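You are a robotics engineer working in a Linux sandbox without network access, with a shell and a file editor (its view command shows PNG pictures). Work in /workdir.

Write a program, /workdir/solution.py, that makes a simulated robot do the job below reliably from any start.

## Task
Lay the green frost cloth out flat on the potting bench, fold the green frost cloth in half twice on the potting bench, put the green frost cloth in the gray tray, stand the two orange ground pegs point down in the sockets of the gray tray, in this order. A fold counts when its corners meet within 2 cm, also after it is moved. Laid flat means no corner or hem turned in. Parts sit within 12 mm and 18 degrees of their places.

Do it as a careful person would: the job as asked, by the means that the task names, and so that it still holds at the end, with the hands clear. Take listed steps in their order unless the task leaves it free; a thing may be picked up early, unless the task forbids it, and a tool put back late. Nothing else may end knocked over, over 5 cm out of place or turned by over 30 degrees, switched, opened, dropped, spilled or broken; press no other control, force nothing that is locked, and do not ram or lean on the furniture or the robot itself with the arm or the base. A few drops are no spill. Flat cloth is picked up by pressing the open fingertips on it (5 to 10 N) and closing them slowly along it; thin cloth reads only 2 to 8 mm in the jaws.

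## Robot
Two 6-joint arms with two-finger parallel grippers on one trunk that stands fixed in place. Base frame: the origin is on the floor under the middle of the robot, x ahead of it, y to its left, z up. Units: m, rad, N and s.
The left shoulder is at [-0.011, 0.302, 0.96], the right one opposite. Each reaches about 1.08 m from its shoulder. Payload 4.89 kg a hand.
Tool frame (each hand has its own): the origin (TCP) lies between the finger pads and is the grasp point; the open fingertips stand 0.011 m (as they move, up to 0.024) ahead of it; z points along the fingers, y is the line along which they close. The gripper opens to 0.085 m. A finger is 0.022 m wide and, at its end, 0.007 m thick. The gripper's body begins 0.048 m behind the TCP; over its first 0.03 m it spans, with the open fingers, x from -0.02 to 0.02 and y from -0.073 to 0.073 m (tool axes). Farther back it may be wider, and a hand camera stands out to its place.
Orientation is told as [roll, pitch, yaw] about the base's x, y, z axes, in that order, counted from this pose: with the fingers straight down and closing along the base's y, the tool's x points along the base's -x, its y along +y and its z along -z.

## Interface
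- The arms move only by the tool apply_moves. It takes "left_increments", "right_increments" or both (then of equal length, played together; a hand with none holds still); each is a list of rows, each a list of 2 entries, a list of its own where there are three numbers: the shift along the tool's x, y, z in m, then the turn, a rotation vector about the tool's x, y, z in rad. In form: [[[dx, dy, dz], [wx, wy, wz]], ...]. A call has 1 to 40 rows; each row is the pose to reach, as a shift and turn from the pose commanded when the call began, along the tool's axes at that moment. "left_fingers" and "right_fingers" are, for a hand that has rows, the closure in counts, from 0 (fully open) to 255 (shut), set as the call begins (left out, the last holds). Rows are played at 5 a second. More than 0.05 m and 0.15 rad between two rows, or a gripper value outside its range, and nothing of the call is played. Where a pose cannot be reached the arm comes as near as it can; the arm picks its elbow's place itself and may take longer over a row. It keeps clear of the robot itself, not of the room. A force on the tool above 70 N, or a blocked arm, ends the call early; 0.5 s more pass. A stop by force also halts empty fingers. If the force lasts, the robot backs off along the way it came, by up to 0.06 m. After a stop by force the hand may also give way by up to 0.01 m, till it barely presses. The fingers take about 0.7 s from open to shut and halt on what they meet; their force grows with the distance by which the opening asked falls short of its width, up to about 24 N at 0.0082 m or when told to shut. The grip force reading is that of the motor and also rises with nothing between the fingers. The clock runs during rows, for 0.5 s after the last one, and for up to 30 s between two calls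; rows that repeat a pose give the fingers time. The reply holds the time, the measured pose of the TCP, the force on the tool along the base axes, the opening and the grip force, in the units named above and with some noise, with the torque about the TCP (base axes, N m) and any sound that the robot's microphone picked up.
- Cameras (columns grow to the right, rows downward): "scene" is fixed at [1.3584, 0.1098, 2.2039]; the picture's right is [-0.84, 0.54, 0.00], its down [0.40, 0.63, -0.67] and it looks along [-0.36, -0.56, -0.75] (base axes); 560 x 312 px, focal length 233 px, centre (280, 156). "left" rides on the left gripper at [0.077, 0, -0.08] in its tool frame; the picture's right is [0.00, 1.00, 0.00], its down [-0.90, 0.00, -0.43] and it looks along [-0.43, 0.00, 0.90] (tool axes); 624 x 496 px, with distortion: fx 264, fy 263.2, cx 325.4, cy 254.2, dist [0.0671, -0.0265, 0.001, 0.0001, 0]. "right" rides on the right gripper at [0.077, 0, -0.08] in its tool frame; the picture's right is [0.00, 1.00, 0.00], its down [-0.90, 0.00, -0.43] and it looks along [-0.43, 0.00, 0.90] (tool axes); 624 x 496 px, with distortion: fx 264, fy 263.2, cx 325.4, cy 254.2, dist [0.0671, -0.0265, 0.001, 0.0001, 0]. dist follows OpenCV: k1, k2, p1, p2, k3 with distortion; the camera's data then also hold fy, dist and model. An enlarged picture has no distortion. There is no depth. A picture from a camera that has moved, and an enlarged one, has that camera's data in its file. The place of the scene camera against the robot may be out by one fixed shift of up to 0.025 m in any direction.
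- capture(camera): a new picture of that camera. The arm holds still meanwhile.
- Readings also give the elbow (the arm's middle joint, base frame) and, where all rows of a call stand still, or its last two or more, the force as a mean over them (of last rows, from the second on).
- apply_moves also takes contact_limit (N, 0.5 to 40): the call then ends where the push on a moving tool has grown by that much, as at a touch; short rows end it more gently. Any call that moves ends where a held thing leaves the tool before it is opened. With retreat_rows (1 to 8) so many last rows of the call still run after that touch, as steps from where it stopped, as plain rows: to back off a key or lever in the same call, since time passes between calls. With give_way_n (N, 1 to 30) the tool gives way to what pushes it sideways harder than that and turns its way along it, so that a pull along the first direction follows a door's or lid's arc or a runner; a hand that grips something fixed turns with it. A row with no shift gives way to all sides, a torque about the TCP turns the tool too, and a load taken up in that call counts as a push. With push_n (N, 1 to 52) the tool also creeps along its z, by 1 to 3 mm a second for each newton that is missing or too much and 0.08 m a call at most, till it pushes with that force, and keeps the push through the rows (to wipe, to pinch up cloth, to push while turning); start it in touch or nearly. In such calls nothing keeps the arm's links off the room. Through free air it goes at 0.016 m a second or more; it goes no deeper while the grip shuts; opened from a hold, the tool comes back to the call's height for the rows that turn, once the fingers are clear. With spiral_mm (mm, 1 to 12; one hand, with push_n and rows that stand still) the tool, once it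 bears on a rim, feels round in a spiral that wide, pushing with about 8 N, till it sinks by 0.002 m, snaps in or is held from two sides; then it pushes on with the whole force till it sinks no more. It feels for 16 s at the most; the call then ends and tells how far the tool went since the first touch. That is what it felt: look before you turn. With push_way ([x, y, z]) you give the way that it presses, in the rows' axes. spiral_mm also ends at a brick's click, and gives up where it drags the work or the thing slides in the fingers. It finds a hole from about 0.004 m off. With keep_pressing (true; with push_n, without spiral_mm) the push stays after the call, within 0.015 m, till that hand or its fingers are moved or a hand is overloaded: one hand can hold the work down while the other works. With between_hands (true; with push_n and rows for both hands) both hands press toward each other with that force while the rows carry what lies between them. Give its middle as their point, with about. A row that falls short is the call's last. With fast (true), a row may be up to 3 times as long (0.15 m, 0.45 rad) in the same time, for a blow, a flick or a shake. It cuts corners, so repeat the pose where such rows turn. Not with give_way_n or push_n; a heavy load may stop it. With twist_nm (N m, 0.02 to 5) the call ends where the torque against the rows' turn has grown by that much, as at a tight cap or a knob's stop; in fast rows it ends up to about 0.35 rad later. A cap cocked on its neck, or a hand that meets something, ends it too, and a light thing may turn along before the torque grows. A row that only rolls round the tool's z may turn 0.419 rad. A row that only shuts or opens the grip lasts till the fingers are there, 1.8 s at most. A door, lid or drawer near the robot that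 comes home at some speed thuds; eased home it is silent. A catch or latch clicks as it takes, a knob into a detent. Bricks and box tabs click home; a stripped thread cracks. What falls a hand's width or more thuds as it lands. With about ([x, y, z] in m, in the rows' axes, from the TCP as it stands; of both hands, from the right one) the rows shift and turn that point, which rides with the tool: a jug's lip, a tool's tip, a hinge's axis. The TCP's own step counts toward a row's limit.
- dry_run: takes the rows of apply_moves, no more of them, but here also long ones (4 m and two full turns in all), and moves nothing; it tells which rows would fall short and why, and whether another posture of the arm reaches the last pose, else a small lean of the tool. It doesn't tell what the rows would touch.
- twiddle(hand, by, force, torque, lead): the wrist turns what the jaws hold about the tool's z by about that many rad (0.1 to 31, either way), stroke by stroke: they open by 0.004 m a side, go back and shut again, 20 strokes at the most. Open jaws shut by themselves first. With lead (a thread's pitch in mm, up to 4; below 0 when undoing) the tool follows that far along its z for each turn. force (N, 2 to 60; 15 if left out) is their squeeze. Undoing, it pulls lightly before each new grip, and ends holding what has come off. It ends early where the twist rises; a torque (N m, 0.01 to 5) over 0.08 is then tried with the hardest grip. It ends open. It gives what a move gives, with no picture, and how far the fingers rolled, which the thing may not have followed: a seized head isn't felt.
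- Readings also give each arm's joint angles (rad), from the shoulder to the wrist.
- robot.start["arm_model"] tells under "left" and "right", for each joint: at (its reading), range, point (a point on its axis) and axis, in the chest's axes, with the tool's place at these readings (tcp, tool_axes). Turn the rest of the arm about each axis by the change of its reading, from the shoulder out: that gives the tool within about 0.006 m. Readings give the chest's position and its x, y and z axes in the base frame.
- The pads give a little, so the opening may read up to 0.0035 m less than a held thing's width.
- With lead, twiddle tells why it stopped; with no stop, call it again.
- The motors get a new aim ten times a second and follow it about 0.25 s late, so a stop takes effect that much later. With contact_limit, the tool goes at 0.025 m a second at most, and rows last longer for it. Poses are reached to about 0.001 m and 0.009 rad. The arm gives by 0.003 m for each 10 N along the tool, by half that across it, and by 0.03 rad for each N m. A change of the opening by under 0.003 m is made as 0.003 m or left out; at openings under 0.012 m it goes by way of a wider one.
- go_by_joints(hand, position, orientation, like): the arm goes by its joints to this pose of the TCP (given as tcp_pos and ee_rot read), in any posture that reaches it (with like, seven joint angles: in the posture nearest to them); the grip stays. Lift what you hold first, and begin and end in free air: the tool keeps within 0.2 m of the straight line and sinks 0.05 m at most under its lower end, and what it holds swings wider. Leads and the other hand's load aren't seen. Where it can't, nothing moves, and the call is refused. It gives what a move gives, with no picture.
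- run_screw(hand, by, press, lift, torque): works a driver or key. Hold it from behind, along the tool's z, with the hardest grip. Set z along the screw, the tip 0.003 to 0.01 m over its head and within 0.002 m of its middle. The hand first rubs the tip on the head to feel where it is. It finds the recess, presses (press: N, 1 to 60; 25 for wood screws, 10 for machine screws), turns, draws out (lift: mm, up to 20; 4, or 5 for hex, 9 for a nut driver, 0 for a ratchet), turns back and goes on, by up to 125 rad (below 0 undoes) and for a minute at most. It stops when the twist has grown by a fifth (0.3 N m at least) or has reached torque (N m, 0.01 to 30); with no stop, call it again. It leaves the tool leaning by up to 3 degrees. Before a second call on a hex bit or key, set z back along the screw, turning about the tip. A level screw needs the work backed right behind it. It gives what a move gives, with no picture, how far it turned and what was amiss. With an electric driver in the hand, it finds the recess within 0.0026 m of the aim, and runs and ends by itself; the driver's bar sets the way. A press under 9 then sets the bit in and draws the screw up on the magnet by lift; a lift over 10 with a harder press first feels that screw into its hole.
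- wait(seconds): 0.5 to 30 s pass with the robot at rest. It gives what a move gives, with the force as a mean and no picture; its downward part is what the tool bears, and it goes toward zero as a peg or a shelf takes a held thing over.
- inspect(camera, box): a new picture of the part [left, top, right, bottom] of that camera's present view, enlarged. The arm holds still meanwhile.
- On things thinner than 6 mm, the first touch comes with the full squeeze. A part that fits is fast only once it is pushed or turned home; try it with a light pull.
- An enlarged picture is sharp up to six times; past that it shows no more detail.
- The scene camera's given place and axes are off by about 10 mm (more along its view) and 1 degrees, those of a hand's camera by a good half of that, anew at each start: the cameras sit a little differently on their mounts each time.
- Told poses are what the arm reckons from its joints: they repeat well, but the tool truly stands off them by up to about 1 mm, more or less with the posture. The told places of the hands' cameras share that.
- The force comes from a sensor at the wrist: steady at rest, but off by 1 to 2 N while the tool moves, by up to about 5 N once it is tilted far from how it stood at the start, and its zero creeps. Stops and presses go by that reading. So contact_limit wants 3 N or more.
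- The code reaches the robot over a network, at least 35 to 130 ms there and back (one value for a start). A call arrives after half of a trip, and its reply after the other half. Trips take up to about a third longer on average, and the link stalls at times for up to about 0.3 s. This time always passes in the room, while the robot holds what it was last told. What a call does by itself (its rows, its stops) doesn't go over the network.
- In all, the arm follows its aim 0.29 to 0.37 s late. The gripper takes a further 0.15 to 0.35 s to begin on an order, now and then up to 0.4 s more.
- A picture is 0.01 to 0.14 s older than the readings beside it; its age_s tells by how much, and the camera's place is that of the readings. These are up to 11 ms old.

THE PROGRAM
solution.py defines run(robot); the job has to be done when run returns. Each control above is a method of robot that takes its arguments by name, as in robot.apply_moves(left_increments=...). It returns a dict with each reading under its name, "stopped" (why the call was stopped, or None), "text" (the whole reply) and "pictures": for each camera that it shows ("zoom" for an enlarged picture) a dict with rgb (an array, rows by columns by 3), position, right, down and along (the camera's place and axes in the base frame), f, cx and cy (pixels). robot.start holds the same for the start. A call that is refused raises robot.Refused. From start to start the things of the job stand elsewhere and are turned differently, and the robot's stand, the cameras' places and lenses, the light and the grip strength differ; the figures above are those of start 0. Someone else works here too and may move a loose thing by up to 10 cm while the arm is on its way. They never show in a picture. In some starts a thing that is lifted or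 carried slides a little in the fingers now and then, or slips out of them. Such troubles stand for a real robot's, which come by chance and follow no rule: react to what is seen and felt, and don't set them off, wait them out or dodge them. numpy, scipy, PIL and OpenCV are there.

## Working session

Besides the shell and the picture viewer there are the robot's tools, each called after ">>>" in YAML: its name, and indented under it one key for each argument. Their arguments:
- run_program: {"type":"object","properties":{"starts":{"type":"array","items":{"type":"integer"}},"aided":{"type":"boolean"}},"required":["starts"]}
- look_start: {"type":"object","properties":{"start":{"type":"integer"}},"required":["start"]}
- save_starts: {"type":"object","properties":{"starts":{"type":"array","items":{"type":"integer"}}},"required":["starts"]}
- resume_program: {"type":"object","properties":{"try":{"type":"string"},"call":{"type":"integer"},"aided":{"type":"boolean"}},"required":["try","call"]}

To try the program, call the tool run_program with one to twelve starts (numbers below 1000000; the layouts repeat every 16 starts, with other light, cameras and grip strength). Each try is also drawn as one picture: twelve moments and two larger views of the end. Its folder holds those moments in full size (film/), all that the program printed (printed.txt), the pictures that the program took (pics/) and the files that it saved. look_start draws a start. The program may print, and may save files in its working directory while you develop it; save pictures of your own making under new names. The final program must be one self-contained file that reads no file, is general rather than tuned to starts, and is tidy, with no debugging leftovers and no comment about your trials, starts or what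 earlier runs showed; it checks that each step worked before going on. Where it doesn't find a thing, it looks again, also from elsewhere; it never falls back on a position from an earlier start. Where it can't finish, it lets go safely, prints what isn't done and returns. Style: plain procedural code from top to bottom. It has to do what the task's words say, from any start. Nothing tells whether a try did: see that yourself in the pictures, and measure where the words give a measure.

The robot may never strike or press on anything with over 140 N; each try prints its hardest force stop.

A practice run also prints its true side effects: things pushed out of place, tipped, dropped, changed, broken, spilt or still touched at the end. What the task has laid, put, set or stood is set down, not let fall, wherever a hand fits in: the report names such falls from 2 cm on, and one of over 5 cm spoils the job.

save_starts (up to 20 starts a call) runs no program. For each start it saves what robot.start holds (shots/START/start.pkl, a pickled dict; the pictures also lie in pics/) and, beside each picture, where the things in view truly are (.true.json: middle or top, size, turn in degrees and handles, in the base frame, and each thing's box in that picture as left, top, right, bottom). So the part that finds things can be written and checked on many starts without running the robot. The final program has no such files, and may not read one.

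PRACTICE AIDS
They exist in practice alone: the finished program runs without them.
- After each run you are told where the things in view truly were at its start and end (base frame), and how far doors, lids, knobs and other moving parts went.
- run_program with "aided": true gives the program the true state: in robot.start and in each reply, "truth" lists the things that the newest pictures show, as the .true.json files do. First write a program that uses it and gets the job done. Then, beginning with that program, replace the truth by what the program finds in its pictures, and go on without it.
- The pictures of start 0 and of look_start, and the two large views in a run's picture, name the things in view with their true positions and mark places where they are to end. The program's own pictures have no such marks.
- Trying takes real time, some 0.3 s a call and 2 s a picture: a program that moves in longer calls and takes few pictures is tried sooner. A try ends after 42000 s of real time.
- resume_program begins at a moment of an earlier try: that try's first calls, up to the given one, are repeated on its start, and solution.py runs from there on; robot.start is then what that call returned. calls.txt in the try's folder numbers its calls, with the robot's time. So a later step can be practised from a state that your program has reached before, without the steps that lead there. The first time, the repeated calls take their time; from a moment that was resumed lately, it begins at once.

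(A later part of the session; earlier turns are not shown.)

```bash
cd /workdir && cat dev/fold.py
```

```text
# ----------------------------------------------------------------- folding

INSET = 0.015
LETTING_OVER = ((-0.04, 0.0), (0.0, 0.0), (0.05, 0.0035), (0.09, 0.015), (0.15, 0.056), (0.2, 0.11), (0.255, 0.175))
TURNING_BACK = ((0.245, 0.16, 1.45), (0.19, 0.15, 1.1), (0.1, 0.15, 0.8))


def lead(left, across, span, way, **options):
    """Lead the held hem along a way that is counted from a place for its left end."""
    return move(**by_hem(left, across, span, way), **options)


def held_hem():
    """The left fingertips' place, and the direction and length of the line from there to the right ones."""
    left, right = (tips_of(h)[:2] for h in HANDS)
    return left, unit(right - left), np.linalg.norm(right - left)


def side_edge(spot):
    """Where the left side of the cloth that lies about a spot runs, seen by the hand with the better view."""
    found = []
    for hand in HANDS:
        lens = lens_now(hand)
        column, row = project(lens, S.fix[hand], np.array([*spot, 0.0]))
        if 30 < column < 594 and 30 < row < (460 if abs(column - lens["cx"]) > 110 else FINGERS_ROW - 15):
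            view = zoom(hand, spot + 0.02 * RIGHTWARD, 0.085, cell=0.0006, lowest=496)
            line = outline_of(view, green_of(view) * (np.abs(view.x - spot[0]) < 0.012))
            eye = camera(lens, S.fix[hand])[0]
            shown('low', view)
            if line is not None:
                found.append((abs(eye[1] - spot[1]) / eye[2], line[:, 1].max()))
                note('   by', hand, round(column), round(row), eye.round(3), found[-1][1].round(4))
    return min(found)[1] if found else spot[1]


def scooping(spot, height, opening, way, slant):
    """The pose of a hand, slanting along a way, that has the end of its lower finger over a spot, at a height."""
    angles = leaning(heading(way) + np.pi / 2, 0.0, 0.0, -slant * way)
    axes = attitude(*angles)
    return (*(np.array([*spot, height]) - ahead_at(opening) * axes[:, 2] + opening / 2 * np.sign(axes[2, 1]) * axes[:, 1]), *angles)


def scooping_line():
    """How far left by the bench's edge the left arm can still take a corner from below."""
    for y in np.arange(SIDE - 0.01, -0.3, -0.005):
        if within_reach("left", scooping(np.array([S.brink - 0.036, y + 0.01]), 0.0, 0.07, along(-np.pi / 4), 0.65)):
            break
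    return y


def scoop(hand, corner, inset):
    """Take a left corner that overhangs the bench's edge by its faces, with one finger from below; tells the opening.

    The fingers close in small steps and the hand follows each, so that the lower finger never leaves the cloth.
    """
    above = (*corner.place, 0.125, 0.0, 0.0, 0.0)
    move(**{hand: [lift(hand, 0.12), above]}, step=SWIFT, fingers=0, settle=1)
    view = zoom(hand, corner.place, 0.07, cell=0.0005); shown('close', view)
    line = outline_of(view, green_of(view) * (view.x < S.brink + 0.012))
    if line is None:
        return 0.0
    spot = np.array([S.brink - 0.011, line[:, 1].max() - inset])
    S.beyond = spot[0] - line[line[:, 1] > spot[1] - 0.01, 0].min() + 0.003
    if S.beyond < 0.002:
        note('   no overhang', S.beyond); pairs('   before')
        return 0.0
    for slant, skew in ((s, k) for k in (0.0, -0.2, 0.2, -0.4) for s in (SLANT, 0.8, 0.7, 0.6)):
        way = along(skew - np.pi / 4)
        stages = [scooping(spot - back * way, height, 0.07, way, slant) for back, height in
                  ((0.035, 0.05), (0.035, -0.002), (0.025, -0.028), (0.0, -0.037), (0.0, -0.018), (0.007, -0.003), (0.0, 0.002))]
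        if all(within_reach(hand, pose) for pose in stages) and can_go(hand, *stages):
            break
    note('   scoop', hand, spot.round(3), 'beyond %.3f' % S.beyond, slant, skew); pairs('   before')
    move(**{hand: stages[:2]}, fingers=counts(0.07))
    for leg in (stages[2:4], stages[4:]):
        move(**{hand: leg}, step=0.012, limit=5)
    for opening in (0.06, 0.05, 0.039, 0.027, 0.014):
        grip([hand], counts(opening), rows=1)
        move(**{hand: [scooping(spot, 0.004, opening, way, slant)]})
    grip([hand], 255)
    move(**{hand: [scooping(spot, 0.019, 0.0, way, slant)]}, settle=1)
    note('   scooped', S.now[hand + '_opening'], inhand(hand))
    return S.now[hand + "_opening"]


def release(hand, opening):
    """Open a hand a little and draw it back along its fingers, which leaves a corner where it is."""
    move(**{hand: [(None, None, S.aim[hand][2] + 0.01)]}, fingers=counts(opening), settle=3)
    move(**{hand: [(*(S.aim[hand][:3] - 0.08 * tool(hand)[1][:, 2]),)]}, step=0.018)


def take_stack(hand, corner, inset, least):
    """Scoop up corners that lie on each other. They are all in the jaws, so close together, if these read enough."""
    for _ in range(3):
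        opening = scoop(hand, corner, inset)
        if opening >= least:
            return True
        release(hand, 0.045)
        if opening < 0.0008:
            break
    return False


def take_middles(line):
    """Pinch up the middles of the two short hems, drawing the cloth nearer first if the left arm falls short."""
    for _ in range(6):
        near_left, far_left, far_right, near_right = (c.tip for c in four_corners(line))
        ahead = unit(far_left + far_right - near_left - near_right)
        inside = 0.012 * np.array([ahead[1], -ahead[0]])
        left = far_left + SHORT / 2 * unit(near_left - far_left) + inside
        right = far_right + SHORT / 2 * unit(near_right - far_right) - inside
        for nearer in np.arange(0, 0.3, 0.01):
            hold = hold_at("left", left - [nearer, 0.0], ahead, 0.0, np.pi / 2)
            if hold and abs(along(hold.yaw) @ ahead) < 0.31:
                break
        if nearer == 0:
            first = hold_at("right", right, ahead, 0.0, -np.pi / 2)
            return first and pinch("right", first, 0.0) > 0.0014 and pinch("left", hold, 0.0) > 0.0014
        start = np.maximum((near_left + near_right) / 2 + [0.025, 0.0], [S.brink + 0.065, -1.0])
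        slide("right", start, np.array([max(-nearer - 0.012, S.brink + 0.015 - start[0]), 0.0]))
        line = overview()
    return False


def by_ridge(left, across, way, stances):
    """Ways for the hands that hold a ridge from its left end on, through (distance ahead, height, the wrists' lean)."""
    ahead = np.array([-across[1], across[0]])

    def pose_of(hand, run, height, lean):
        offset, turn, tilt = stances[hand]
        swing = lean * ahead * (0.4 if hand == "left" else 1.0)
        return tips_at(left + run * ahead + offset * across, height, *leaning(heading(across) + turn, tilt, 0.0, swing))

    return together(pose_of, way)


def first_fold(line):
    """Lift the flat cloth along its middle, so that its halves hang together, and draw it on again over the edge."""
    if not take_middles(line):
        let_go(*HANDS)
        return False
    left, across, span = held_hem()
    span = max(span, LONG - 0.03)
    stances = {h: (span * (h == "right"), np.pi * round((S.aim[h][3] - heading(across)) / np.pi), S.aim[h][4]) for h in HANDS}
    move(**by_ridge(left, across, [(0.0, 0.08, 0.0), (0.0, 0.2, 0.0)], stances), step=0.03)
    left = np.array([S.brink - 0.023, min(scooping_line(), SIDE - 0.02) - 0.012])
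    move(**by_ridge(left, RIGHTWARD, [(-0.007, 0.2, 0.0)], stances), step=0.035, settle=4); scene('hang', 0.1, 0.33)
    move(**by_ridge(left, RIGHTWARD, [(-0.007, 0.13, 0.0)], stances), step=0.03)
    move(**by_ridge(left, along(0.05 - np.pi / 2), [(0.04, 0.11, 0.2), (0.11, 0.06, 0.5), (0.168, 0.02, 0.7)], stances),
         step=0.02, settle=1)
    held = both_hold()
    release("right", 0.03)
    release("left", 0.03)
    free_left()
    return held


def folded_to(length):
    """The corners of the cloth if it lies half its breadth by so long, else None."""
    line = overview()
    corners = four_corners(line); boxed('FOLD', line)
    return corners if abs(area_of(line) / (length * SHORT / 2) - 1) < 0.09 and dent_of(line) < 0.025 else None


def pick_fold(corner):
    """Pinch the strip's closed corner across the fold, which takes both layers equally far from the hem."""
    for depth in (0.012, 0.012, 0.016):
        hold = hold_at("right", corner.place, corner.inward, 0.018, -0.8)
        corner = hold and closer_look("right", corner, hold.yaw, hold.tilt)
        if not corner:
            return False
        lengthwise, crosswise = (along(heading(corner.inward) + turn) for turn in (np.pi / 4, -np.pi / 4))
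        hold = hold_at("right", corner.place + 0.014 * lengthwise, crosswise, depth, -1.5)
        if hold and pinch("right", hold) > 0.0017:
            return True
        grip(["right"], counts(0.04))
    return False


def take_end(loose, closed):
    """Hang the strip by the two corners of its left end; tells the hands' distance, or None."""
    park("right")
    if not take_stack("left", loose, INSET, 0.0019) or not pick_fold(closed):
        return None
    S.turn, S.slant = {h: 0.0 for h in HANDS}, SLANT
    left, _, span = held_hem()
    span -= 0.002
    lead(left + [0.03, 0.0], along(-0.6), span, [(0.0, 0.15, 2.2)], step=0.04)
    lead(np.array([-0.2, SIDE - 0.05]), RIGHTWARD, span, [(0.0, LONG + 0.03, PLUMB)])
    scene('hang', 0.25, 0.42); note('span %.3f' % span, [(S.now[h + '_opening'], inhand(h)) for h in HANDS])
    return span if both_hold() else None


def second_fold():
    """Let the strip's lower end just over the bench's edge, lay more than half of it down and roll the rest back."""
    corners = folded_to(LONG)
    span = corners and take_end(*corners[:2])
    if not span:
        return False
    left, drop = np.array([S.brink, min(scooping_line(), SIDE - 0.06)]), LONG - INSET - 0.016
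    lead(left, RIGHTWARD, span, [(-0.04, LONG + 0.02, PLUMB)], settle=5)
    lead(left, RIGHTWARD, span, [(run, drop - fall, PLUMB) for run, fall in LETTING_OVER], step=0.02)
    lead(left, RIGHTWARD, span, TURNING_BACK, step=0.025, settle=1)
    if not both_hold():
        return False
    plumb = left[1] + 0.013
    side = side_edge(np.array([S.brink + 0.018, plumb]))
    skew = np.clip((plumb - side) / LONG, -0.12, 0.12)
    left, across = np.array([S.brink - 0.023, side - S.beyond + 0.004]), along(2 * skew - np.pi / 2)
    pairs('look %.3f' % (plumb - side))
    lead(left, across, span + 0.008, [(0.06, 0.09, 0.4), (INSET + 0.02, 0.03, 0.2), (INSET + 0.001, 0.014, 0.2)],
         step=0.02, settle=1)
    scene2('rel', [*(left + 0.09 * RIGHTWARD), 0.0], 0.2); note('   in', inhand('left'), '|', inhand('right'))
    held = both_hold()
    release("right", 0.045)
    release("left", 0.025)
    free_left()
    return held


def into_tray():
    """Take the packet by its four corners, hang it over the tray and lay it in."""
    corners = folded_to(LONG / 2); spread_of('F2')
    if not corners:
        return False
    corner, _, opposite, _ = corners
    size, corner.inward = np.hypot(SHORT, LONG) / 2, unit(opposite.tip - corner.tip)
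    park("right")
    tray = S.tray = find_tray()
    way = along(tray.yaw - np.arctan2(SHORT, LONG))
    far = tray.middle + size / 2 * way - [0.008, 0.006]
    hand = min(HANDS, key=lambda h: cdist([corner.place, far], [S.shoulder[h][:2]]).max())
    park(other(hand))
    if not take_stack(hand, corner, 0.02, 0.0038 if S.now["time"] < 0.6 * PATIENCE else 0.0034):
        return False
    yaw, drop = heading(corner.inward) + np.pi / 2, size - 0.022
    move(**{hand: [tips_at(corner.place + run * corner.inward, height, yaw, 0.0) for run, height in ((0.06, 0.09), (0.14, 0.2), (0.13, 0.37))]
            + [tips_at(far + 0.025 * way, 0.37, heading(way) + np.pi / 2, 0.0)]}, step=0.035, settle=4)
    scene2('hung', [*far, 0.2], 0.25); spread_of('hung'); note('   in', S.now[hand + '_opening'], inhand(hand))
    slope = ((-0.025, drop + 0.01, 0.0), (0.02, drop - 0.01, 0.0), (0.08, drop - 0.045, 0.1), (0.17, drop - 0.13, 0.3),
             (drop - 0.045, 0.08, 0.45), (drop - 0.018, 0.04, 0.45))
    move(**{hand: [tips_at(far - run * way, height, *leaning(heading(way) + np.pi / 2, 0.0, 0.0, -slant * way))
                   for run, height, slant in slope]}, step=0.02, settle=1)
    release(hand, 0.03)
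    return True


def seen_in_tray():
    """The outline of the cloth in or on the tray; None if it does not show there."""
    hand = min(HANDS, key=lambda h: np.linalg.norm(S.shoulder[h][:2]))
    park(other(hand))
    look_over(hand, (S.tray.middle[0] - 0.03, S.tray.middle[1], 0.4), -0.15, 0.15)
    view = zoom(hand, S.tray.middle, 0.17, 0.025, 0.0006)
    line = outline_of(view, green_of(view))
    shown('tray', view); spread_of('tray'); line is not None and len(line) > 100 and boxed('TRAY', line)
    return line if line is not None and len(line) > 100 else None


def lies_in_tray():
    """Whether the cloth lies within the tray's walls as a neat quarter of itself."""
    line = seen_in_tray()
    if line is None:
        return False
    inside = np.abs((line - S.tray.middle) @ np.array([along(S.tray.yaw), along(S.tray.yaw + np.pi / 2)]).T) < (0.14, 0.12)
    return (inside.all() and abs(area_of(line) / (SHORT * LONG / 4) - 1) < 0.07
            and max(c.gap for c in four_corners(line)) < 0.014 and dent_of(line) < 0.014)


def out_of_tray():
    """Pinch the cloth that lies in the tray, by its near left corner if that works, and lift it clear."""
    line = seen_in_tray()
    if line is None:
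        raise Unfinished("the cloth lies out of reach")
    corner = box_of(line)[0]
    inward = unit(line.mean(0) - corner)
    for depth in (0.04, 0.07, 0.1):
        spot = S.tray.middle + np.clip(corner + depth * inward - S.tray.middle, (-0.09, -0.07), (0.09, 0.07))
        for hand in HANDS[::-1]:
            park(other(hand))
            hold = hold_at(hand, spot, inward, 0.0, level=0.02)
            if hold and abs(hold.tilt) < 0.25 and pinch(hand, hold, 0.0, 0.05) > 0.0014:
                move(**{hand: [(None, None, 0.2), (-0.12, -0.05, 0.56, None, 0.0, 0.0)]})
                return
```

>>> save_starts:
  starts: [0]

```text
shots/0: start.pkl, pics/000_scene.true.json, pics/000_right.true.json, pics/000_left.true.json
```

```bash
cd /workdir && cat dev/flat.py dev/final.py dev/main.py && sed -n 352,398p dev/core.py
```

```text
def corners_within(view, line):
    """The outline's corners, but for those that the view's own border makes."""
    inside = cv2.erode(view.shown.astype(np.uint8), np.ones((21, 21)), borderValue=0)
    return [c for c in (corners_of(line) if line is not None else [])
            if inside[tuple(np.clip((c.place - view.corner) / view.cell, 0, len(inside) - 1).astype(int)[::-1])]]


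def blunt_corner(line, inward):
    """The outline's outermost point against a direction, taken for a corner that is turned in."""
    return SimpleNamespace(place=line[np.argmin(line @ inward)], inward=unit(inward), merit=-4.0)


def closer_look(hand, corner, yaw, tilt):
    """A corner as it shows from close above it, or None."""
    above = (*(np.array([*corner.place, 0.0]) - 0.125 * attitude(yaw, tilt)[:, 2]), yaw, tilt, 0.0)
    move(**{hand: [lift(hand, 0.12), above]}, step=SWIFT, fingers=0, settle=1)
    view = zoom(hand, corner.place, 0.07, cell=0.0005)
    line = outline_of(view, green_of(view))
    shown('close', view, line)
    if line is None or np.linalg.norm(line - corner.place, axis=1).min() > 0.03:
        return None
    alike = [c for c in corners_within(view, line) if np.linalg.norm(c.place - corner.place) < 0.035 and c.inward @ corner.inward > 0.7]
    blunt = blunt_corner(line[np.linalg.norm(line - corner.place, axis=1) < 0.035], corner.inward)
    return max(alike + [blunt], key=lambda c: c.merit)


def pick_corner(hand, corner, yaw_near=None, depth=0.016):
    """Look at a corner from close by and pinch it. A thin grip may hold the mere tip, so it is taken anew once."""
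    raised = False
    for _ in range(4):
        hold = hold_at(hand, corner.place, corner.inward, depth, yaw_near)
        corner = hold and closer_look(hand, corner, hold.yaw, hold.tilt)
        hold = corner and hold_at(hand, corner.place, corner.inward, depth, yaw_near)
        if not hold:
            note('   no stance', hand, corner and corner.place)
            return False
        opening = pinch(hand, hold)
        if opening > (0.00135 if raised else 0.00175):
            return True
        raised = opening > 0.0008
        depth = 0.015 if raised else min(depth + 0.005, 0.026)
        grip([hand], counts(0.04))
    return False


def slide(hand, start, shift, closing=RIGHTWARD, level=0.0):
    """Press the shut fingertips on something that lies about so high and draw it along.

    Near its base an arm would jam on an outward stroke, so there the fingers trail.
    """
    stance = pinch_attitude(hand, [start + shift, start], closing, level=level)
    if not stance:
        return
    outward = start - S.shoulder[hand][:2]
    trail = np.interp(np.linalg.norm(outward), (0.48, 0.66), (0.7, 0.0)) * (unit(outward) @ unit(shift) > 0.3)
    angles = leaning(*stance, 0.0, trail * unit(outward))
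    way = [lift(hand, 0.14)] + [standing(start, level + z, 0.0, *angles) for z in (0.08, 0.015)]
    move(**{hand: way}, fingers=255, settle=1)
    zero, parts = load_on(hand), 1 + int(np.linalg.norm(shift) / 0.02) * (radius(hand) < 0.5); D.f = []
    touch(hand, standing(start, -0.004, 0.0, *angles))
    for part in range(parts):
        press(hand, zero, load_on(hand) - zero if part else 0.0)
        if not move(**{hand: [(*(S.aim[hand][:2] + shift / parts),)]}, step=0.01, limit=25):
            break
    note('   slide', start.round(3), shift.round(3), np.round(angles, 1), S.now[hand + '_force'], *D.f)
    move(**{hand: [lift(hand, 0.12)]})


def turn_out(corner):
    """Stroke outward with one slanting fingertip just above the cloth, which opens a corner that lies turned in."""
    hold = hold_at("right", corner.place, corner.inward, 0.04)

    def stroke(run, height):
        return standing(corner.place + run * corner.inward, height, 0.045, hold.yaw, hold.tilt, -0.45 * hold.side)

    move(right=[lift("right", 0.1), stroke(0.035, 0.07), stroke(0.035, 0.012)], fingers=counts(0.045))
    touch("right", stroke(0.035, -0.004))
    level = S.aim["right"][2] - stroke(0.035, 0.0)[2] + 0.0025
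    move(right=[stroke(0.035, level), stroke(-0.04, level), stroke(-0.045, 0.03), stroke(-0.02, 0.08)], step=0.012)
    note('   turn out', corner.place.round(3), round(level, 4))


def let_go(*hands, opening=0.06):
    grip(hands, counts(opening), rows=3)
    move(**{h: [(None, None, S.aim[h][2] + 0.1)] for h in hands})


# ------------------------------------------------- the cloth in both hands

def together(pose_of, way):
    """Both hands' ways through some stations, the right wrist giving way outward where the arms would meet."""
    def giving(pose, give):
        tips = np.array(pose[:3]) + TIP * attitude(*pose[3:])[:, 2]
        return tips_at(tips[:2], tips[2], *leaning(*pose[3:], give * unit(tips[:2] - S.shoulder["right"][:2])))

    stations = [max(({"left": pose_of("left", *station), "right": giving(pose_of("right", *station), give)}
                     for give in (0.0, 0.2, 0.4, 0.6, 0.8)), key=lambda poses: min(clearance(poses), 0.18)) for station in way]
    return {h: [poses[h] for poses in stations] for h in HANDS}


def by_hem(left, across, span, way):
    """Ways for the hands that hold a hem from its left end on, through (distance ahead, height, the cloth's slope)."""
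    ahead = np.array([-across[1], across[0]])

    def pose_of(hand, run, height, slope):
        side, square, flat = -1 if hand == "left" else 1, round(np.cos(S.turn[hand])), np.cos(slope) ** 2
        spot = left + run * ahead + (span / 2 + side * (span / 2 - 0.01 * flat)) * across
        yaw = heading(across) + S.turn[hand] + side * abs(square) * np.arctan(np.cos(slope))
        tilt = -side * square * np.arcsin(np.sin(slope) / np.sqrt(2))
        roll = -0.35 * np.cos(yaw) if hand == "left" and not square else 0.0
        swing = side * across * APART[hand] * flat * (span < 0.2)
        if hand == "left" and S.slant:
            swing = -S.slant * flat * unit(across + np.sign(np.cos(slope)) * ahead)
        return tips_at(spot, height, *leaning(yaw, tilt, roll, swing))

    return together(pose_of, way)


def carry(span, way, **options):
    """Lead the held hem, square to the bench, through (x, height, the cloth's slope)."""
    return move(**by_hem(np.array([0.0, SIDE - 0.02 * (span < 0.378)]), RIGHTWARD, span, way), **options)


def both_hold():
    return all(holds(h) for h in HANDS)


def hang(slope, longest):
    """Lift the cloth in both hands, turn it square to the bench and draw it taut; tells the hands' distance or None."""
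    left, right = (tips_of(h)[:2] for h in HANDS)
    span, top = np.linalg.norm(right - left) - 0.03, [(-0.17, LONG + 0.02, PLUMB)]
    move(**by_hem(left, unit(right - left), span, [(0.0, 0.07, (3 * slope + PLUMB) / 4)]), step=0.04)
    if both_hold() and carry(span, top):
        carry(longest, top, step=0.003 if slope else 0.0012, limit=3)
        span = np.linalg.norm(tips_of("left") - tips_of("right")) - 0.003
        note('span %.3f' % span, [(S.now[h + '_opening'], near(h), round(np.degrees(S.aim[h][3]))) for h in HANDS], S.now['right_force']); scene('hang', 0.25, 0.42)
        return span if both_hold() else None
    return None


def lay_away(span):
    """Lay the cloth that hangs by a long hem on the bench, away from the robot, touching down at a shallow angle."""
    start, end, low = EDGE + 0.01, min(0.05, farthest("left", SIDE - 0.02, 0.01, 0.5)), 0.09
    runs = np.linspace(0, end - start, 9)
    falls = np.interp(runs, (0, 0.05, 0.12, 0.205, 0.305), (0.008, 0.026, 0.053, 0.118, 0.224))
    heights = np.maximum(low, SHORT - falls)
    bends = np.minimum(2.4 * runs, np.interp(heights, (0.07, 0.15, 0.26), (1.0, 0.6, 0.33)))
    if carry(span, [(start, SHORT + 0.02, PLUMB)], settle=4):
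        carry(span, [*zip(start + runs, heights, PLUMB + bends), (end, low, 2.95)], step=0.025, settle=1)


# ------------------------------------------------------------- laying flat

def usable(corner):
    x, y = corner.place
    return EDGE + 0.012 < x < 0.22 and -0.76 < y < -0.165 and hold_at("right", corner.place, corner.inward, 0.04)


def comb(span):
    """Let the cloth down before the bench and draw it over the edge, which strokes its lower hem straight."""
    end = min(FAR, farthest("left", SIDE, 0.03, 0.65))
    carry(span, [(EDGE - 0.045, SHORT + 0.03, PLUMB)], settle=4)
    carry(span, [(EDGE - 0.045, min(0.3, end - EDGE - 0.05), PLUMB), (end - 0.08, 0.08, 2.5), (end, 0.022, 2.95)], step=0.025, settle=1)


def trailing_tips():
    """The corners of the cloth that trails from the left hand, first those that may end a long hem from there."""
    line, held = overview(), tips_of("left")[:2]
    tips = [c for c in corners_of(line) if c.inward[0] < -0.3 and c.merit > -4]
    farthest_out = blunt_corner(line, [-1.0, 0.0])
    tips += [farthest_out] * all(np.linalg.norm(c.place - farthest_out.place) > 0.03 for c in tips)
    tips = [c for c in tips if c.place[0] > EDGE + 0.07 and usable(c)]
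    note('tips', [(c.place.round(3), round(np.linalg.norm(c.place - held), 3), round(c.merit, 1)) for c in tips])
    return sorted(tips, key=lambda c: 25 * abs(np.linalg.norm(c.place - held) - LONG + 0.02) - np.clip(c.merit, -2.0, -0.7))[:2]


def next_corner(span):
    """Lay the cloth down toward the robot and move the right hand on to one of the corners that trail."""
    start = min(farthest("left", SIDE - 0.02, 0.29, 1.6), farthest("right", SIDE, 0.0, 0.2) + 0.045, 0.01)
    carry(span, [(start, 0.315, PLUMB)], settle=4)
    carry(span, [(start - 0.14, 0.215, 1.25), (-0.235, 0.05, 0.6)], step=0.025)
    if not both_hold():
        return False
    let_go("right")
    move(left=[(-0.27, -0.185)])
    S.turn = {"left": max(S.turn["left"] - np.pi, -1.25), "right": 0.0}
    tips = trailing_tips() if holds("left") else []
    for tip in tips:
        if pick_corner("right", tip, -1.0):
            if S.now["right_opening"] < 0.0025 or tip is tips[-1]:
                return True
            let_go("right")
    return False


def spread(slope, longest):
    """With two corners in the hands, go on to a long hem; True if the cloth was laid out by one."""
    span, fresh = hang(slope, longest), slope != PLUMB
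    if span and not fresh:
        span = next_corner(span) and hang(np.pi, 0.58)
    if span and span > LONG:
        span, fresh = next_corner(span) and hang(np.pi, 0.58), False
    if not span or not 0.378 < span < LONG:
        return False
    if fresh and span > 0.39:
        comb(span)
    else:
        lay_away(span)
    scene('away', 0.05, 0.36)
    if not both_hold():
        return False
    let_go(*HANDS, opening=0.07)
    return True


def watch_edge():
    """The outline and corners of what lies on the bench by its front edge, as the left hand sees them."""
    view = zoom("left", (-0.16, -0.28), 0.16)
    line = outline_of(view, green_of(view) * (view.x > EDGE + 0.003))
    shown('tail', view)
    return line, corners_within(view, line)


def take_tail():
    """Draw the cloth that hangs from the right hand over the bench's edge, and take its last corner in the left."""
    crossing, aside = np.array([EDGE, -0.235]), along(-0.9)
    for height in (0.38, 0.27):
        park("left")
        move(right=[(*lift("right", 0.32), None, 0, 0), (-0.2, -0.3, 0.62, 0.9), (*(crossing - 0.05 * DRAG),)], settle=4)
        move(right=[(None, None, height), (*(crossing + (height - 0.04) * DRAG), 0.24)], step=0.03)
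        if not holds("right"):
            return False
        move(left=[eye_pose("left", (-0.25, -0.1, 0.3), 0.0, 0.0)], step=SWIFT, fingers=0, settle=1)
        for _ in range(6):
            line = watch_edge()[0]
            if line is None or line[:, 0].min() > EDGE + 0.025:
                break
            pull = 0.022 if line[:, 0].min() > EDGE + 0.006 else 0.045
            move(right=[(*(S.aim["right"][:3] + pull * np.array([*DRAG, 0.3])),)], step=0.02, settle=1)
        reach, height = min(np.linalg.norm(S.aim["right"][:2] - crossing), 0.46), S.aim["right"][2] - 0.05
        for more in (0.0, 0.06):
            move(right=[(*(crossing + (reach + more) * aside), height, 0.65)])
            tail = min(watch_edge()[1], key=lambda c: c.place @ DRAG - 0.012 * max(c.merit, -3), default=None)
            note('tail', tail and (tail.place.round(3), round(tail.merit, 1)), near('right'))
            if not holds("right"):
                return False
            if tail and tail.place[0] > EDGE + 0.012 and -0.335 < tail.place[1] < -0.165:
                if pick_corner("left", tail, 0.8):
                    return True
                break
    move(right=[(None, None, 0.06)])
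    let_go("right")
    return False


def make_room(corner):
    """Lean the right hand about its fingertips if its arm would bar the left one from a corner."""
    if clearance({"left": (*corner.place, 0.12, 0.8, 0.3, 0.0)}) < 0.21:
        move(right=[tips_at(tips_of("right")[:2], 0.02, S.aim["right"][3], -0.55)])


def take_hem(hem):
    """Take the near hem's left and right corner in the two hands, or else nothing."""
    left, right = hem
    way = heading(right.place - left.place)
    if not pick_corner("right", right, way + np.pi / 4):
        return False
    make_room(left)
    if not pick_corner("left", left, 0.8):
        let_go("right")
        return False
    S.turn = {"left": np.pi * round((S.aim["left"][3] - way + np.pi / 4) / np.pi), "right": 0.0}
    return True


def box_of(line):
    """The outline's near left, far left, far right and near right corners."""
    return np.array([line[np.argmax(line @ way)] for way in ([-1, 1], [1, 1], [1, -1], [-1, -1])])


def area_of(line):
    return cross(line, np.roll(line, -1, 0)).sum() / 2


def four_corners(line):
    """Where the outline's four sides would meet, in the order of its box, and how far the cloth keeps from there."""
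    corners = []
    for outward in ([-1, 1], [1, 1], [1, -1], [-1, -1]):
        onward = np.roll(line, -np.argmax(line @ outward), 0)
        (p, a), (q, b) = ((side[35:65].mean(0), unit((side[65:95] - side[35:65]).mean(0))) for side in (onward, onward[::-1]))
        tip = p + a * cross(q - p, b) / cross(a, b) if abs(a @ b) < 0.3 else onward[0] + 0.03 * unit(outward)
        gaps = np.linalg.norm(line - tip, axis=1)
        corners.append(SimpleNamespace(tip=tip, gap=gaps.min(), place=line[gaps.argmin()], inward=-unit(outward)))
    return corners


def tidy_up(line, done):
    """If the cloth lies open by a long hem, turn out a corner, draw it on from the edge or stretch a side; True if so."""
    box, corners, share = box_of(line), four_corners(line), area_of(line) / SHORT / LONG
    far, lags = box[1:3], FAR - box[1:3, 0]
    if not (LONG - 0.06 < far[0, 1] - far[1, 1] < LONG + 0.02 and area_of(line) > -0.85 * area_of(box)):
        return False
    overhangs = line[:, 0].min() < EDGE + 0.014
    ears = [c for c in corners if c.gap > 0.011 and not times_in(done["ears"], c.place) and usable(c)]
    lack, end, start = max((length - np.linalg.norm(corners[a].tip - corners[b].tip), a, b)
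                           for a, b, length in ((3, 0, LONG), (2, 1, LONG), (1, 0, SHORT), (2, 3, SHORT)))
    if ears and (overhangs or share > 0.92) and len(done["ears"]) < 5:
        done["ears"].append(ears[0].place)
        turn_out(ears[0])
    elif overhangs and lags.max() > 0.004 and len(done["pulls"]) < 8:
        side = lags.argmax()
        spot = line[np.argmin(np.linalg.norm(line - far[side] - 0.18 * (far[1 - side] - far[side]), axis=1))] - [0.03, 0.0]
        run = min(lags[side], np.ptp(lags) + 0.05, 0.09)
        aside = np.clip(SIDE + 0.005 - LONG / 2 - far[:, 1].mean(), -0.02, 0.02) + (-0.1 if side else 0.1) * run
        done["pulls"].append(spot)
        slide("right", spot, np.array([run, aside]))
    elif not overhangs and share > 0.88 and 0.012 < lack < 0.07 and len(done["stretches"]) < 2:
        done["stretches"].append(corners[end].place)
        slide("right", corners[end].place + 0.04 * corners[end].inward, lack * unit(corners[end].tip - corners[start].tip))
    else:
        return False
    return True


def near_hem(line):
    """The two ends of the outline's near side, be they sound corners or not; None if they make no hem."""
    ends = []
    for inward in ([1.0, -1.0], [1.0, 1.0]):
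        blunt = blunt_corner(line, inward)
        ends.append(max([blunt] + [c for c in corners_of(line) if np.linalg.norm(c.place - blunt.place) < 0.025
                                   and c.inward @ blunt.inward > 0.8], key=lambda c: c.merit))
    hem = ends[1].place - ends[0].place
    return ends if 0.27 < -hem[1] < LONG + 0.02 and abs(hem[0]) < 0.15 else None


def draw_off_board(hem):
    """If a hem's left corner lies on the board, draw the hem to the right by its other corner."""
    left, right = hem
    if left.place[1] < -0.168 or not usable(right):
        return False
    slide("right", right.place + 0.035 * right.inward, (left.place[1] + 0.21) * RIGHTWARD)
    return True


def dent_of(line):
    """How far the outline strays from four straight sides."""
    box = np.array([c.tip for c in four_corners(line)])
    return np.abs([cross(line - a, unit(b - a)) for a, b in zip(box, np.roll(box, 1, 0))]).min(0).max()


def lies_flat(line):
    box = box_of(line)
    return (area_of(line) > 0.965 * SHORT * LONG and max(c.gap for c in four_corners(line)) <= 0.011 and dent_of(line) < 0.016
            and np.linalg.norm(box[0] - box[3]) > LONG - 0.03 and box[0, 1] > -0.3 and line[:, 0].min() > S.brink + 0.005)


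def lies_folded(line):
    return area_of(line) < 0.58 * SHORT * LONG and len(line) > 600 and dent_of(line) < 0.02 and max(c.gap for c in four_corners(line)) < 0.025


def take_any(line, tried):
    """Take the likeliest corner in the right hand, or else any part of the cloth's edge; of folds, the top layer."""
    corner = max(filter(usable, corners_of(line)), key=lambda c: c.merit - 3 * times_in(tried, c.place), default=None)
    sound = corner and times_in(tried, corner.place) < 2
    if not sound:
        sides = np.roll(line, -8, 0) - np.roll(line, 8, 0)
        edge = [SimpleNamespace(place=p, inward=along(heading(side) + np.pi / 2)) for p, side in zip(line[::20], sides[::20])]
        edge.sort(key=lambda e: times_in(tried, e.place) - np.linalg.norm(e.place - line.mean(0)))
        corner = next(filter(usable, edge), None)
    if corner is None:
        out_of_tray()
        return
    tried.append(corner.place)
    if sound and not lies_folded(line):
        pick_corner("right", corner)
        return
    hold = hold_at("right", corner.place + 0.02 * corner.inward * bool(sound), corner.inward, 0.035)
    if hold:
        pinch("right", hold, roll=0.0)


def times_in(tried, place):
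    return sum(np.linalg.norm(place - earlier) < 0.015 for earlier in tried)


def put_down(hand):
    """Lay what a hand holds on the free part of the bench."""
    park(other(hand))
    y = next((y for y in (-0.33, -0.28) if clearance({hand: (-0.17, y, 0.56, 0, 0, 0)}) > 0.19), -0.24)
    move(**{hand: [(*lift(hand, 0.3), None, 0, 0), (-0.17, y, 0.56, 0.0)]}, settle=2)
    move(**{hand: [(None, None, 0.25), (min(0.0, farthest(hand, y, 0.0, 0.5)), y, 0.05)]}, step=0.035)
    let_go(hand)


def free_left():
    """Put down what the left hand holds, unless the right holds it too, and get that hand out of the way."""
    S.slant = 0.0
    if both_hold():
        let_go("left")
    elif holds("left"):
        put_down("left")
    park("left")


def lay_flat():
    """Open the cloth till it lies flat with a long hem toward the robot; tells its outline."""
    tried, done, laid, passes = [], defaultdict(list), False, 0
    while S.now["time"] < PATIENCE:
        free_left()
        if not holds("right"):
            line = overview()
            note('area %.2f' % (area_of(line) / SHORT / LONG), *(['gaps', [round(c.gap * 1000) for c in four_corners(line)], 'dent %.0f' % (dent_of(line) * 1000), 'T', D.truth and D.truth['lies_open']] if area_of(line) > 0.8 * SHORT * LONG else []))
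            if lies_flat(line):
                return line
            if tidy_up(line, done):
                continue
            share = area_of(line) / SHORT / LONG
            hem = near_hem(line) if (share > 0.3 if laid else share > 0.55 and not lies_folded(line)) else None
            done, passes = defaultdict(list), passes + 1
            if hem and passes < 6 and draw_off_board(hem):
                continue
            if hem and passes < 6 and all(map(usable, hem)):
                laid = not take_hem(hem) or spread(0.0, np.linalg.norm(hem[0].place - hem[1].place) + 0.04)
                continue
            take_any(line, tried)
        laid, passes = False, 0
        if holds("right") and take_tail():
            S.turn = {h: np.pi / 2 for h in HANDS}
            laid = spread(PLUMB, 0.6)
    raise Unfinished("the cloth does not lie flat")


# ----------------------------------------------------------------- the job

def stow_cloth():
    """Lay the cloth flat, fold it twice and put it in the tray; a step that fails its check begins the whole anew."""
    while True:
        if first_fold(lay_flat()) and second_fold() and into_tray():
            if lies_in_tray():
                return
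            out_of_tray()


def run(robot):
    undone = ["laying the cloth flat, folding it and putting it in the tray", "standing the pegs"]
    try:
        wake(robot)
        survey()
        stow_cloth()
        undone.pop(0)
        stand_pegs()
    except (Unfinished, robot.Refused) as trouble:
        free_left()
        if holds("right"):
            put_down("right")
        print(f"Stopped, as {trouble}. Not done: {'; '.join(undone)}.")


def run(robot):
    global PATIENCE
    boot(robot); PATIENCE = 1e4; END = 1350
    global lay_flat
    try:
        while True:
            PATIENCE = END; line = lay_flat(); PATIENCE = 1e4
            boxed('FLAT', line)
            ok = first_fold(line) and second_fold() and into_tray()
            note('RESULT', ok)
            if ok:
                good = lies_in_tray(); note('VERDICT', good)
                if S.now['time'] > END - 330:
                    break
                out_of_tray()
    except Unfinished as e:
        note('UNFINISHED', e)
        free_left()
        if holds("right"):
            put_down("right")
    try:
        stand_pegs(); note('PEGS')
    except Unfinished as e:
        note('UNFINISHED', e)
    back, ahead = line - np.roll(line, 16, 0), np.roll(line, -16, 0) - line
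    turn = np.arctan2(cross(back, ahead), (back * ahead).sum(1))
    found = []
    for index in np.flatnonzero((turn > 0.9) & (turn == maximum_filter1d(turn, 25, mode="wrap"))):
        onward = np.roll(line, -index, 0)
        sides = onward[4:], onward[::-1][3:]
        a, b = (unit(side[12:20].mean(0) - side[:8].mean(0)) for side in sides)
        angle = np.arctan2(cross(a, b), a @ b)
        if not 0.3 < angle < 2.4:
            continue
        tip = sides[0][:20].mean(0) + a * cross(sides[1][:20].mean(0) - sides[0][:20].mean(0), b) / cross(a, b)
        blunt = np.linalg.norm(line - tip, axis=1).min() * np.tan(angle / 2)
        runs = [straight_run(side) / 1000 for side in sides]
        merit = -abs(angle - 1.55) / 0.25 - max(0, blunt - 0.0012) / 0.001 + np.log(min(*runs, 0.08) / 0.02)
        found.append(SimpleNamespace(place=tip if blunt < 0.003 and angle > 1.1 else line[index], inward=unit(a + b),
                                     index=index, angle=angle, blunt=blunt, runs=runs, merit=merit))
    return found


def orange_of(view):
    red, green, blue = logs_of(view)
    return np.minimum(red - blue, 3 * (red - green)) * view.shown


def pegs_in(view):
    """The orange pegs lying in a view, each with its middle and the way its point shows. Sunlight makes them pale."""
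    orange = orange_of(view) * (1 + (view.rgb[..., 0] / np.float32(255)) ** 8)
    orange = cv2.resize(orange, None, fx=view.cell / 0.002, fy=view.cell / 0.002, interpolation=cv2.INTER_AREA)

    def stands_out(way, *spots):
        shifts = np.array(spots) @ [way, (-way[1], way[0])] / 0.002
        inner, *outer = (cv2.warpAffine(orange, np.float32([[1, 0, -x], [0, 1, -y]]), orange.shape[::-1]) for x, y in shifts)
        return np.tanh((inner - np.max(outer, axis=0, initial=0.3)) / 0.06)

    best, angles = np.zeros_like(orange), np.zeros_like(orange)
    for angle in np.arange(120) * np.pi / 60:
        shaft = sum(stands_out(along(angle), (run, 0), (run, 0.012), (run, -0.012)) for run in np.linspace(-0.02, 0.035, 5)) / 5
        head = sum(stands_out(along(angle), (-0.04, side), (-0.022, 1.2 * side), (-0.056, side), (-0.04, 2.2 * side))
                   for side in (0.009, -0.009)) / 2
        merit = cv2.GaussianBlur(np.minimum(shaft, (shaft + head) / 2), (0, 0), 1.0)
        best, angles = np.maximum(best, merit), np.where(merit > best, angle, angles)
    return [SimpleNamespace(place=view.corner + 0.002 * cell[::-1] + 0.001 - view.cell / 2, way=along(angles[tuple(cell)]))
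            for cell in np.argwhere((best > 0.88) & (best == cv2.dilate(best, np.ones((13, 13)))))]


def shade_of(view):
    """A function that gives the view's brightness, on a logarithmic scale, at places."""
```

```bash
cd /workdir && cat dev/dbg.py dev/mk.sh dev/s.sh dev/clean.py; ls dev | tr '\n' ' '; nproc
```

```text
# ---- development hooks
import os, re, time, pickle
T0 = time.time(); D = SimpleNamespace(k=0, truth=None, f=[])
N = int((re.findall(r'start(\d+)', os.getcwd()) or ['7'])[-1])
np.set_printoptions(suppress=True, linewidth=200)
def note(*a):
    with open('log.txt', 'a') as f: print('%5.0f' % S.now['time'], *a, file=f)
_act = act
def act(name, **args):
    r = _act(name, **args)
    for x in r.get('truth') or []:
        if x['name'] == 'green frost cloth': D.truth = x
    if r.get('stopped') and 'as much as was asked' not in r['stopped']: note('  STOP', r['stopped'][:110])
    D.text = r.get('text', '')
    return r
_move = move
def move(*a, **k):
    ok = _move(*a, **k)
    if not ok and not S.now['stopped']: note('  SHORT', {h: (tool(h)[0].round(2), np.array(k[h][-1])) for h in HANDS if h in k}, [l for l in D.text.split('\n') if 'row' in l or 'reach' in l][:2])
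    return ok
def ks():
    return np.array([to_bench(p) for p in D.truth['own_corners']])
def truth(tag=''):
    if D.truth: note(tag, 'open', D.truth['lies_open'], str((ks()*1000).round().astype(int).tolist()).replace(' ', ''))
def keep(tag, rgb):
    D.k += 1; cv2.imwrite('%02d_%s.jpg' % (D.k, tag), rgb[..., ::-1], [cv2.IMWRITE_JPEG_QUALITY, 90])
def shown(tag, view, line=None, marks=()):
    im = view.rgb.copy(); c = lambda p: tuple(((np.array(p[:2])-view.corner)/view.cell).round().astype(int))
    if D.truth:
        for i, q in enumerate(ks()): cv2.circle(im, c(q), 7, (255, 255, 0), 2)
    for q in marks: cv2.drawMarker(im, c(q), (255, 0, 0), cv2.MARKER_CROSS, 16, 2)
    if tag.startswith('over'): im = im[40:-40, 20:-110]; truth(tag)
    keep(tag, im.transpose(1, 0, 2)[::-1, ::-1].copy())
def scene(tag, z=0.15, half=0.42):
    c = S.robot.start['pictures'].get('scene') or S.robot.capture(camera='scene')['pictures']['scene']
    d = S.origin + S.axes @ [-0.08, -0.42, z] - c['position']; Dz = d @ c['along']
    u = c['cx'] + c['f']*(d @ c['right'])/Dz; v = c['cy'] + c['f']*(d @ c['down'])/Dz; s = c['f']*half/Dz
    keep(tag, act('inspect', camera='scene', box=[int(max(0, u-1.1*s)), int(max(0, v-s)), int(min(560, u+1.1*s)), int(min(312, v+s))])['pictures']['zoom']['rgb']); truth(tag)
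def boot(robot, fresh=False):
    """survey once per start number, cached for resumed runs"""
    f = '/workdir/dev/cal/%d.pkl' % N
    if os.path.exists(f) and not fresh:
        c = pickle.load(open(f, 'rb')); S.robot = robot; S.now = robot.start if 'left_tcp_pos' in robot.start else robot.wait(seconds=0.5)
        S.lens, S.fix, S.mount = c['lens'], c['fix'], c['mount']; set_frame(c['origin'], c['yaw']); S.brink = c.get('brink') or -0.2845; S.tray = SimpleNamespace(middle=np.zeros(2), yaw=0.0)
    else:
        if 'left' not in robot.start.get('pictures', {}):
            robot.start['pictures'] = {h: robot.capture(camera=h)['pictures'][h] for h in HANDS + ('scene',)}
        wake(robot); survey(); cache()
def cache():
    note('frame', S.origin.round(4), np.degrees(heading(S.axes[:, 0])).round(2))
    os.makedirs('/workdir/dev/cal', exist_ok=True)
    pickle.dump(dict(brink=S.brink, lens=S.lens, fix=S.fix, mount=S.mount, origin=S.origin, yaw=heading(S.axes[:, 0])), open('/workdir/dev/cal/%d.pkl' % N, 'wb'))
def exp():
    n = int(open('/workdir/dev/exp.txt').read()); open('/workdir/dev/exp.txt', 'w').write(str(n+1)); return n
def tips(hand, i=None):
    act('inspect', camera=hand, box=[255, 265, 395, 376])
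    K = ks() - tool(hand)[0]; near = np.argsort(np.linalg.norm(K, axis=1))[:2]
    note(hand, 'open', S.now[hand+'_opening'], {int(i): (K[i]*1000).round().astype(int).tolist() for i in near if np.linalg.norm(K[i]) < 0.08})
def scene2(tag, p, half):
    c = S.scenecam = getattr(S, 'scenecam', None) or S.robot.start['pictures'].get('scene') or S.robot.capture(camera='scene')['pictures']['scene']
    d = S.origin + S.axes @ p - c['position']; Dz = d @ c['along']
    u = c['cx'] + c['f']*(d @ c['right'])/Dz; v = c['cy'] + c['f']*(d @ c['down'])/Dz; s = c['f']*half/Dz
    keep(tag, act('inspect', camera='scene', box=[int(max(0, u-s)), int(max(0, v-s)), int(min(560, u+s)), int(min(312, v+s))])['pictures']['zoom']['rgb']); truth(tag)
def near(hand):
    if not D.truth: return ''
    K = np.linalg.norm(ks() - tool(hand)[0], axis=1); return 'k%d %.0f' % (K.argmin(), K.min()*1000)
def pairs(tag):
    if not D.truth: return
    K = ks(); note(tag, 'K', str((K*1000).round().astype(int).tolist()).replace(' ', ''), 'd', (np.linalg.norm(K-np.roll(K, -1, 0), axis=1)*1000).round())
def look(hand, p, half=0.06, tag='z', h=0.17, z=0.002):
    move(**{hand: [lift(hand, 0.12), eye_pose(hand, (p[0], p[1], h), 0.0, -0.2)]}, fingers=0, settle=1)
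    v = zoom(hand, p[:2], half, z, cell=half / 150); shown(tag, v); return v
def spread_of(tag):
    if not D.truth: return
    K = ks(); note(tag, 'K', str((K*1000).round().astype(int).tolist()).replace(' ', ''), 'max3 %.0f max2 %.0f' % (cdist(K, K).max()*1000, cdist(K[:, :2], K[:, :2]).max()*1000))
def inhand(hand):
    if not D.truth: return ''
    p, a = tool(hand); K = (ks() - tips_of(hand)) @ a * 1000
    return ' '.join('k%d(%.0f,%.0f,%.0f)' % (i, *k) for i, k in enumerate(K) if np.linalg.norm(k) < 70)
def oblique(hand, p, sy, tag, z=0.005, h=0.2):
    move(**{hand: [lift(hand, 0.14), eye_pose(hand, (p[0] - 0.04, p[1] + sy * 0.12, h), 0.0, -0.1)]}, step=SWIFT, fingers=0, settle=1)
    v = zoom(hand, p[:2], 0.06, z, cell=0.0004); keep(tag, v.rgb.transpose(1, 0, 2)[::-1, ::-1].copy())
    pickle.dump(dict(rgb=v.rgb, shown=v.shown, corner=v.corner, cell=v.cell, K=ks() if D.truth else None, eye=(p[0] - 0.04, p[1] + sy * 0.12, h)), open('%02d_%s.pkl' % (D.k, tag), 'wb'))
def boxed(tag, line):
    c = four_corners(line); b = np.array([k.tip for k in c])
    note(tag, 'box', str((b * 1000).round().astype(int).tolist()).replace(' ', ''), 'sides', (np.linalg.norm(b - np.roll(b, -1, 0), axis=1) * 1000).round(), 'gaps', [round(k.gap * 1000) for k in c], 'dent %.0f' % (dent_of(line) * 1000), 'area %.3f' % (area_of(line) / SHORT / LONG))
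    return b
def dump(tag, view, **more):
    pickle.dump(dict(rgb=view.rgb, shown=view.shown, corner=view.corner, cell=view.cell, K=ks() if D.truth else None, **{k: vars(v) for k, v in more.items()}), open('%02d_%s.pkl' % (D.k, tag), 'wb'))

#!/bin/sh
cd /workdir; cat dev/core.py dev/dbg.py $(for x in "$@"; do echo dev/$x.py; done) > solution.py; python3 -m py_compile solution.py
#!/bin/sh
# s.sh RUN starts... : one-line story per start
r=$1; shift; for s in "$@"; do echo "== $s"; grep -E "${P:-gather|pinch|span|STOP|slide|area|turn out|FLAT|F1|F2|tray|UNFIN|PEGS|SHORT|no stance}" /workdir/runs/${r}_start$s/log.txt | grep -vE "${X:-zzzz}" | sed -E 's/np.float64//g; s/array//g; s/ +/ /g; s/gather /g/; s/pinch //; s/ \[[-0-9, ]*\] 0\./ 0./; s/STOP stopped in row [0-9]+ //; s/the held thing left.*/lost/; s/the force on the tool.*/FORCE/; s/left/L/g; s/right/R/g; s/0\.00/./g; s/span (0\.[0-9]+).*/SPAN \1/; s/slide .*/slide/; s/turn out .*/plough/; s/, /,/g; s/ 0\.0[0-9]+ / /; s/area 0/A/; s/box [^ ]* //; s/SHORT.*row [0-9]+: (.{25}).*/SHORT \1/' | cut -c1-${W:-110} | tr -d '\n' | sed -E 's/ ([0-9]+) ([A-Za-z(])/;\1 \2/g'; echo; done
"""Build the final program: core + flat + fold + pegs + final, with the development hooks cut out."""
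import ast, builtins, re, sys
DEBUG = set('note shown scene scene2 keep pairs near inhand look oblique boxed spread_of dump truth'.split())
text = ''.join(open('/workdir/dev/%s.py' % f).read() for f in 'core flat fold pegs final'.split())
def debug(node):
    if not isinstance(node, (ast.Expr, ast.Assign)): return False
    src = ast.unparse(node)
    if re.match(r'D\.', src): return True
    if isinstance(node, ast.Expr):
        v = node.value.values[-1] if isinstance(node.value, ast.BoolOp) else node.value
        return isinstance(v, ast.Call) and isinstance(v.func, ast.Name) and v.func.id in DEBUG
    return False
lines = text.split('\n')
for n in sorted((n for n in ast.walk(ast.parse(text)) if debug(n)), key=lambda n: (-n.lineno, -n.col_offset)):
    assert n.lineno == n.end_lineno
    l = lines[n.lineno - 1]; a, b = l[:n.col_offset], l[n.end_col_offset:]
    if a.rstrip().endswith(';'): l = a.rstrip()[:-1] + b
    elif b.lstrip().startswith(';'): l = a + b.lstrip()[1:].lstrip()
    else: l = a + b
    lines[n.lineno - 1] = l if l.strip() else None
out = '\n'.join(l for l in lines if l is not None)
tree = ast.parse(out)
top = {n.name for n in tree.body if isinstance(n, (ast.FunctionDef, ast.ClassDef))}
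top |= {t.id for n in tree.body if isinstance(n, ast.Assign) for t in ast.walk(n) if isinstance(t, ast.Name) and isinstance(t.ctx, ast.Store)}
top |= {(a.asname or a.name) for n in tree.body if isinstance(n, (ast.Import, ast.ImportFrom)) for a in n.names}
used = {n.id for n in ast.walk(tree) if isinstance(n, ast.Name) and isinstance(n.ctx, ast.Load)}
print('unused:', sorted(top - used - {'run'}))
for f in tree.body:
    if isinstance(f, ast.FunctionDef):
        stored = {n.id for n in ast.walk(f) if isinstance(n, ast.Name) and isinstance(n.ctx, ast.Store)}
        local = stored | {n.arg for n in ast.walk(f) if isinstance(n, ast.arg)} | {n.name for n in ast.walk(f) if isinstance(n, (ast.FunctionDef, ast.ExceptHandler))}
        loads = {n.id for n in ast.walk(f) if isinstance(n, ast.Name) and isinstance(n.ctx, ast.Load)}
        bad = loads - local - top - set(dir(builtins)); idle = local - loads - {'_', f.name}
        if bad or idle: print(f.name, 'undefined', bad, 'idle', idle)
print(len(out.split('\n')), 'lines; longest', max(map(len, out.split('\n'))))
open(sys.argv[1] if len(sys.argv) > 1 else '/workdir/dev/clean_out.py', 'w').write(out)
cal cal.py clean.py clean_out.py core.py core_083.py core_089.py dbg.py e1.py e10.py e2.py e3.py e4.py e5.py e6.py e7.py e8.py e9.py ed.py exp.txt final.py flat.py flat_083.py flat_089.py flat_old.py fold.py fold_075.py fold_077.py fold_078.py fold_083.py fold_089.py fold_1h.py fold_dir.py fold_old.py fold_rev.py geo.py kin.py l.sh left.png lib0.py lib1.py m.png main.py main_089.py main_dir.py mk.sh mock.py mock2.py mock3.py mock4.py montage.py pegs.py pegs_089.py plan.txt right.png s.sh scene.png show.py t1.py t10.py t11.py t12.py t13.py t14.py t15.py t16.py t17.py t18.py t19.py t2.py t20.py t3.py t4.py t5.py t6.py t7.py t8.py t9.py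 tips.py v.sh x1.py x10.py x11.py x12.py x13.py x14.py x15.py x16.py x17.py x18.py x19.py x2.py x20.py x21.py x22.py x23.py x24.py x25.py x26.py x27.py x28.py x29.py x3.py x4.py x5.py x6.py x7.py x8.py x9.py 2
```

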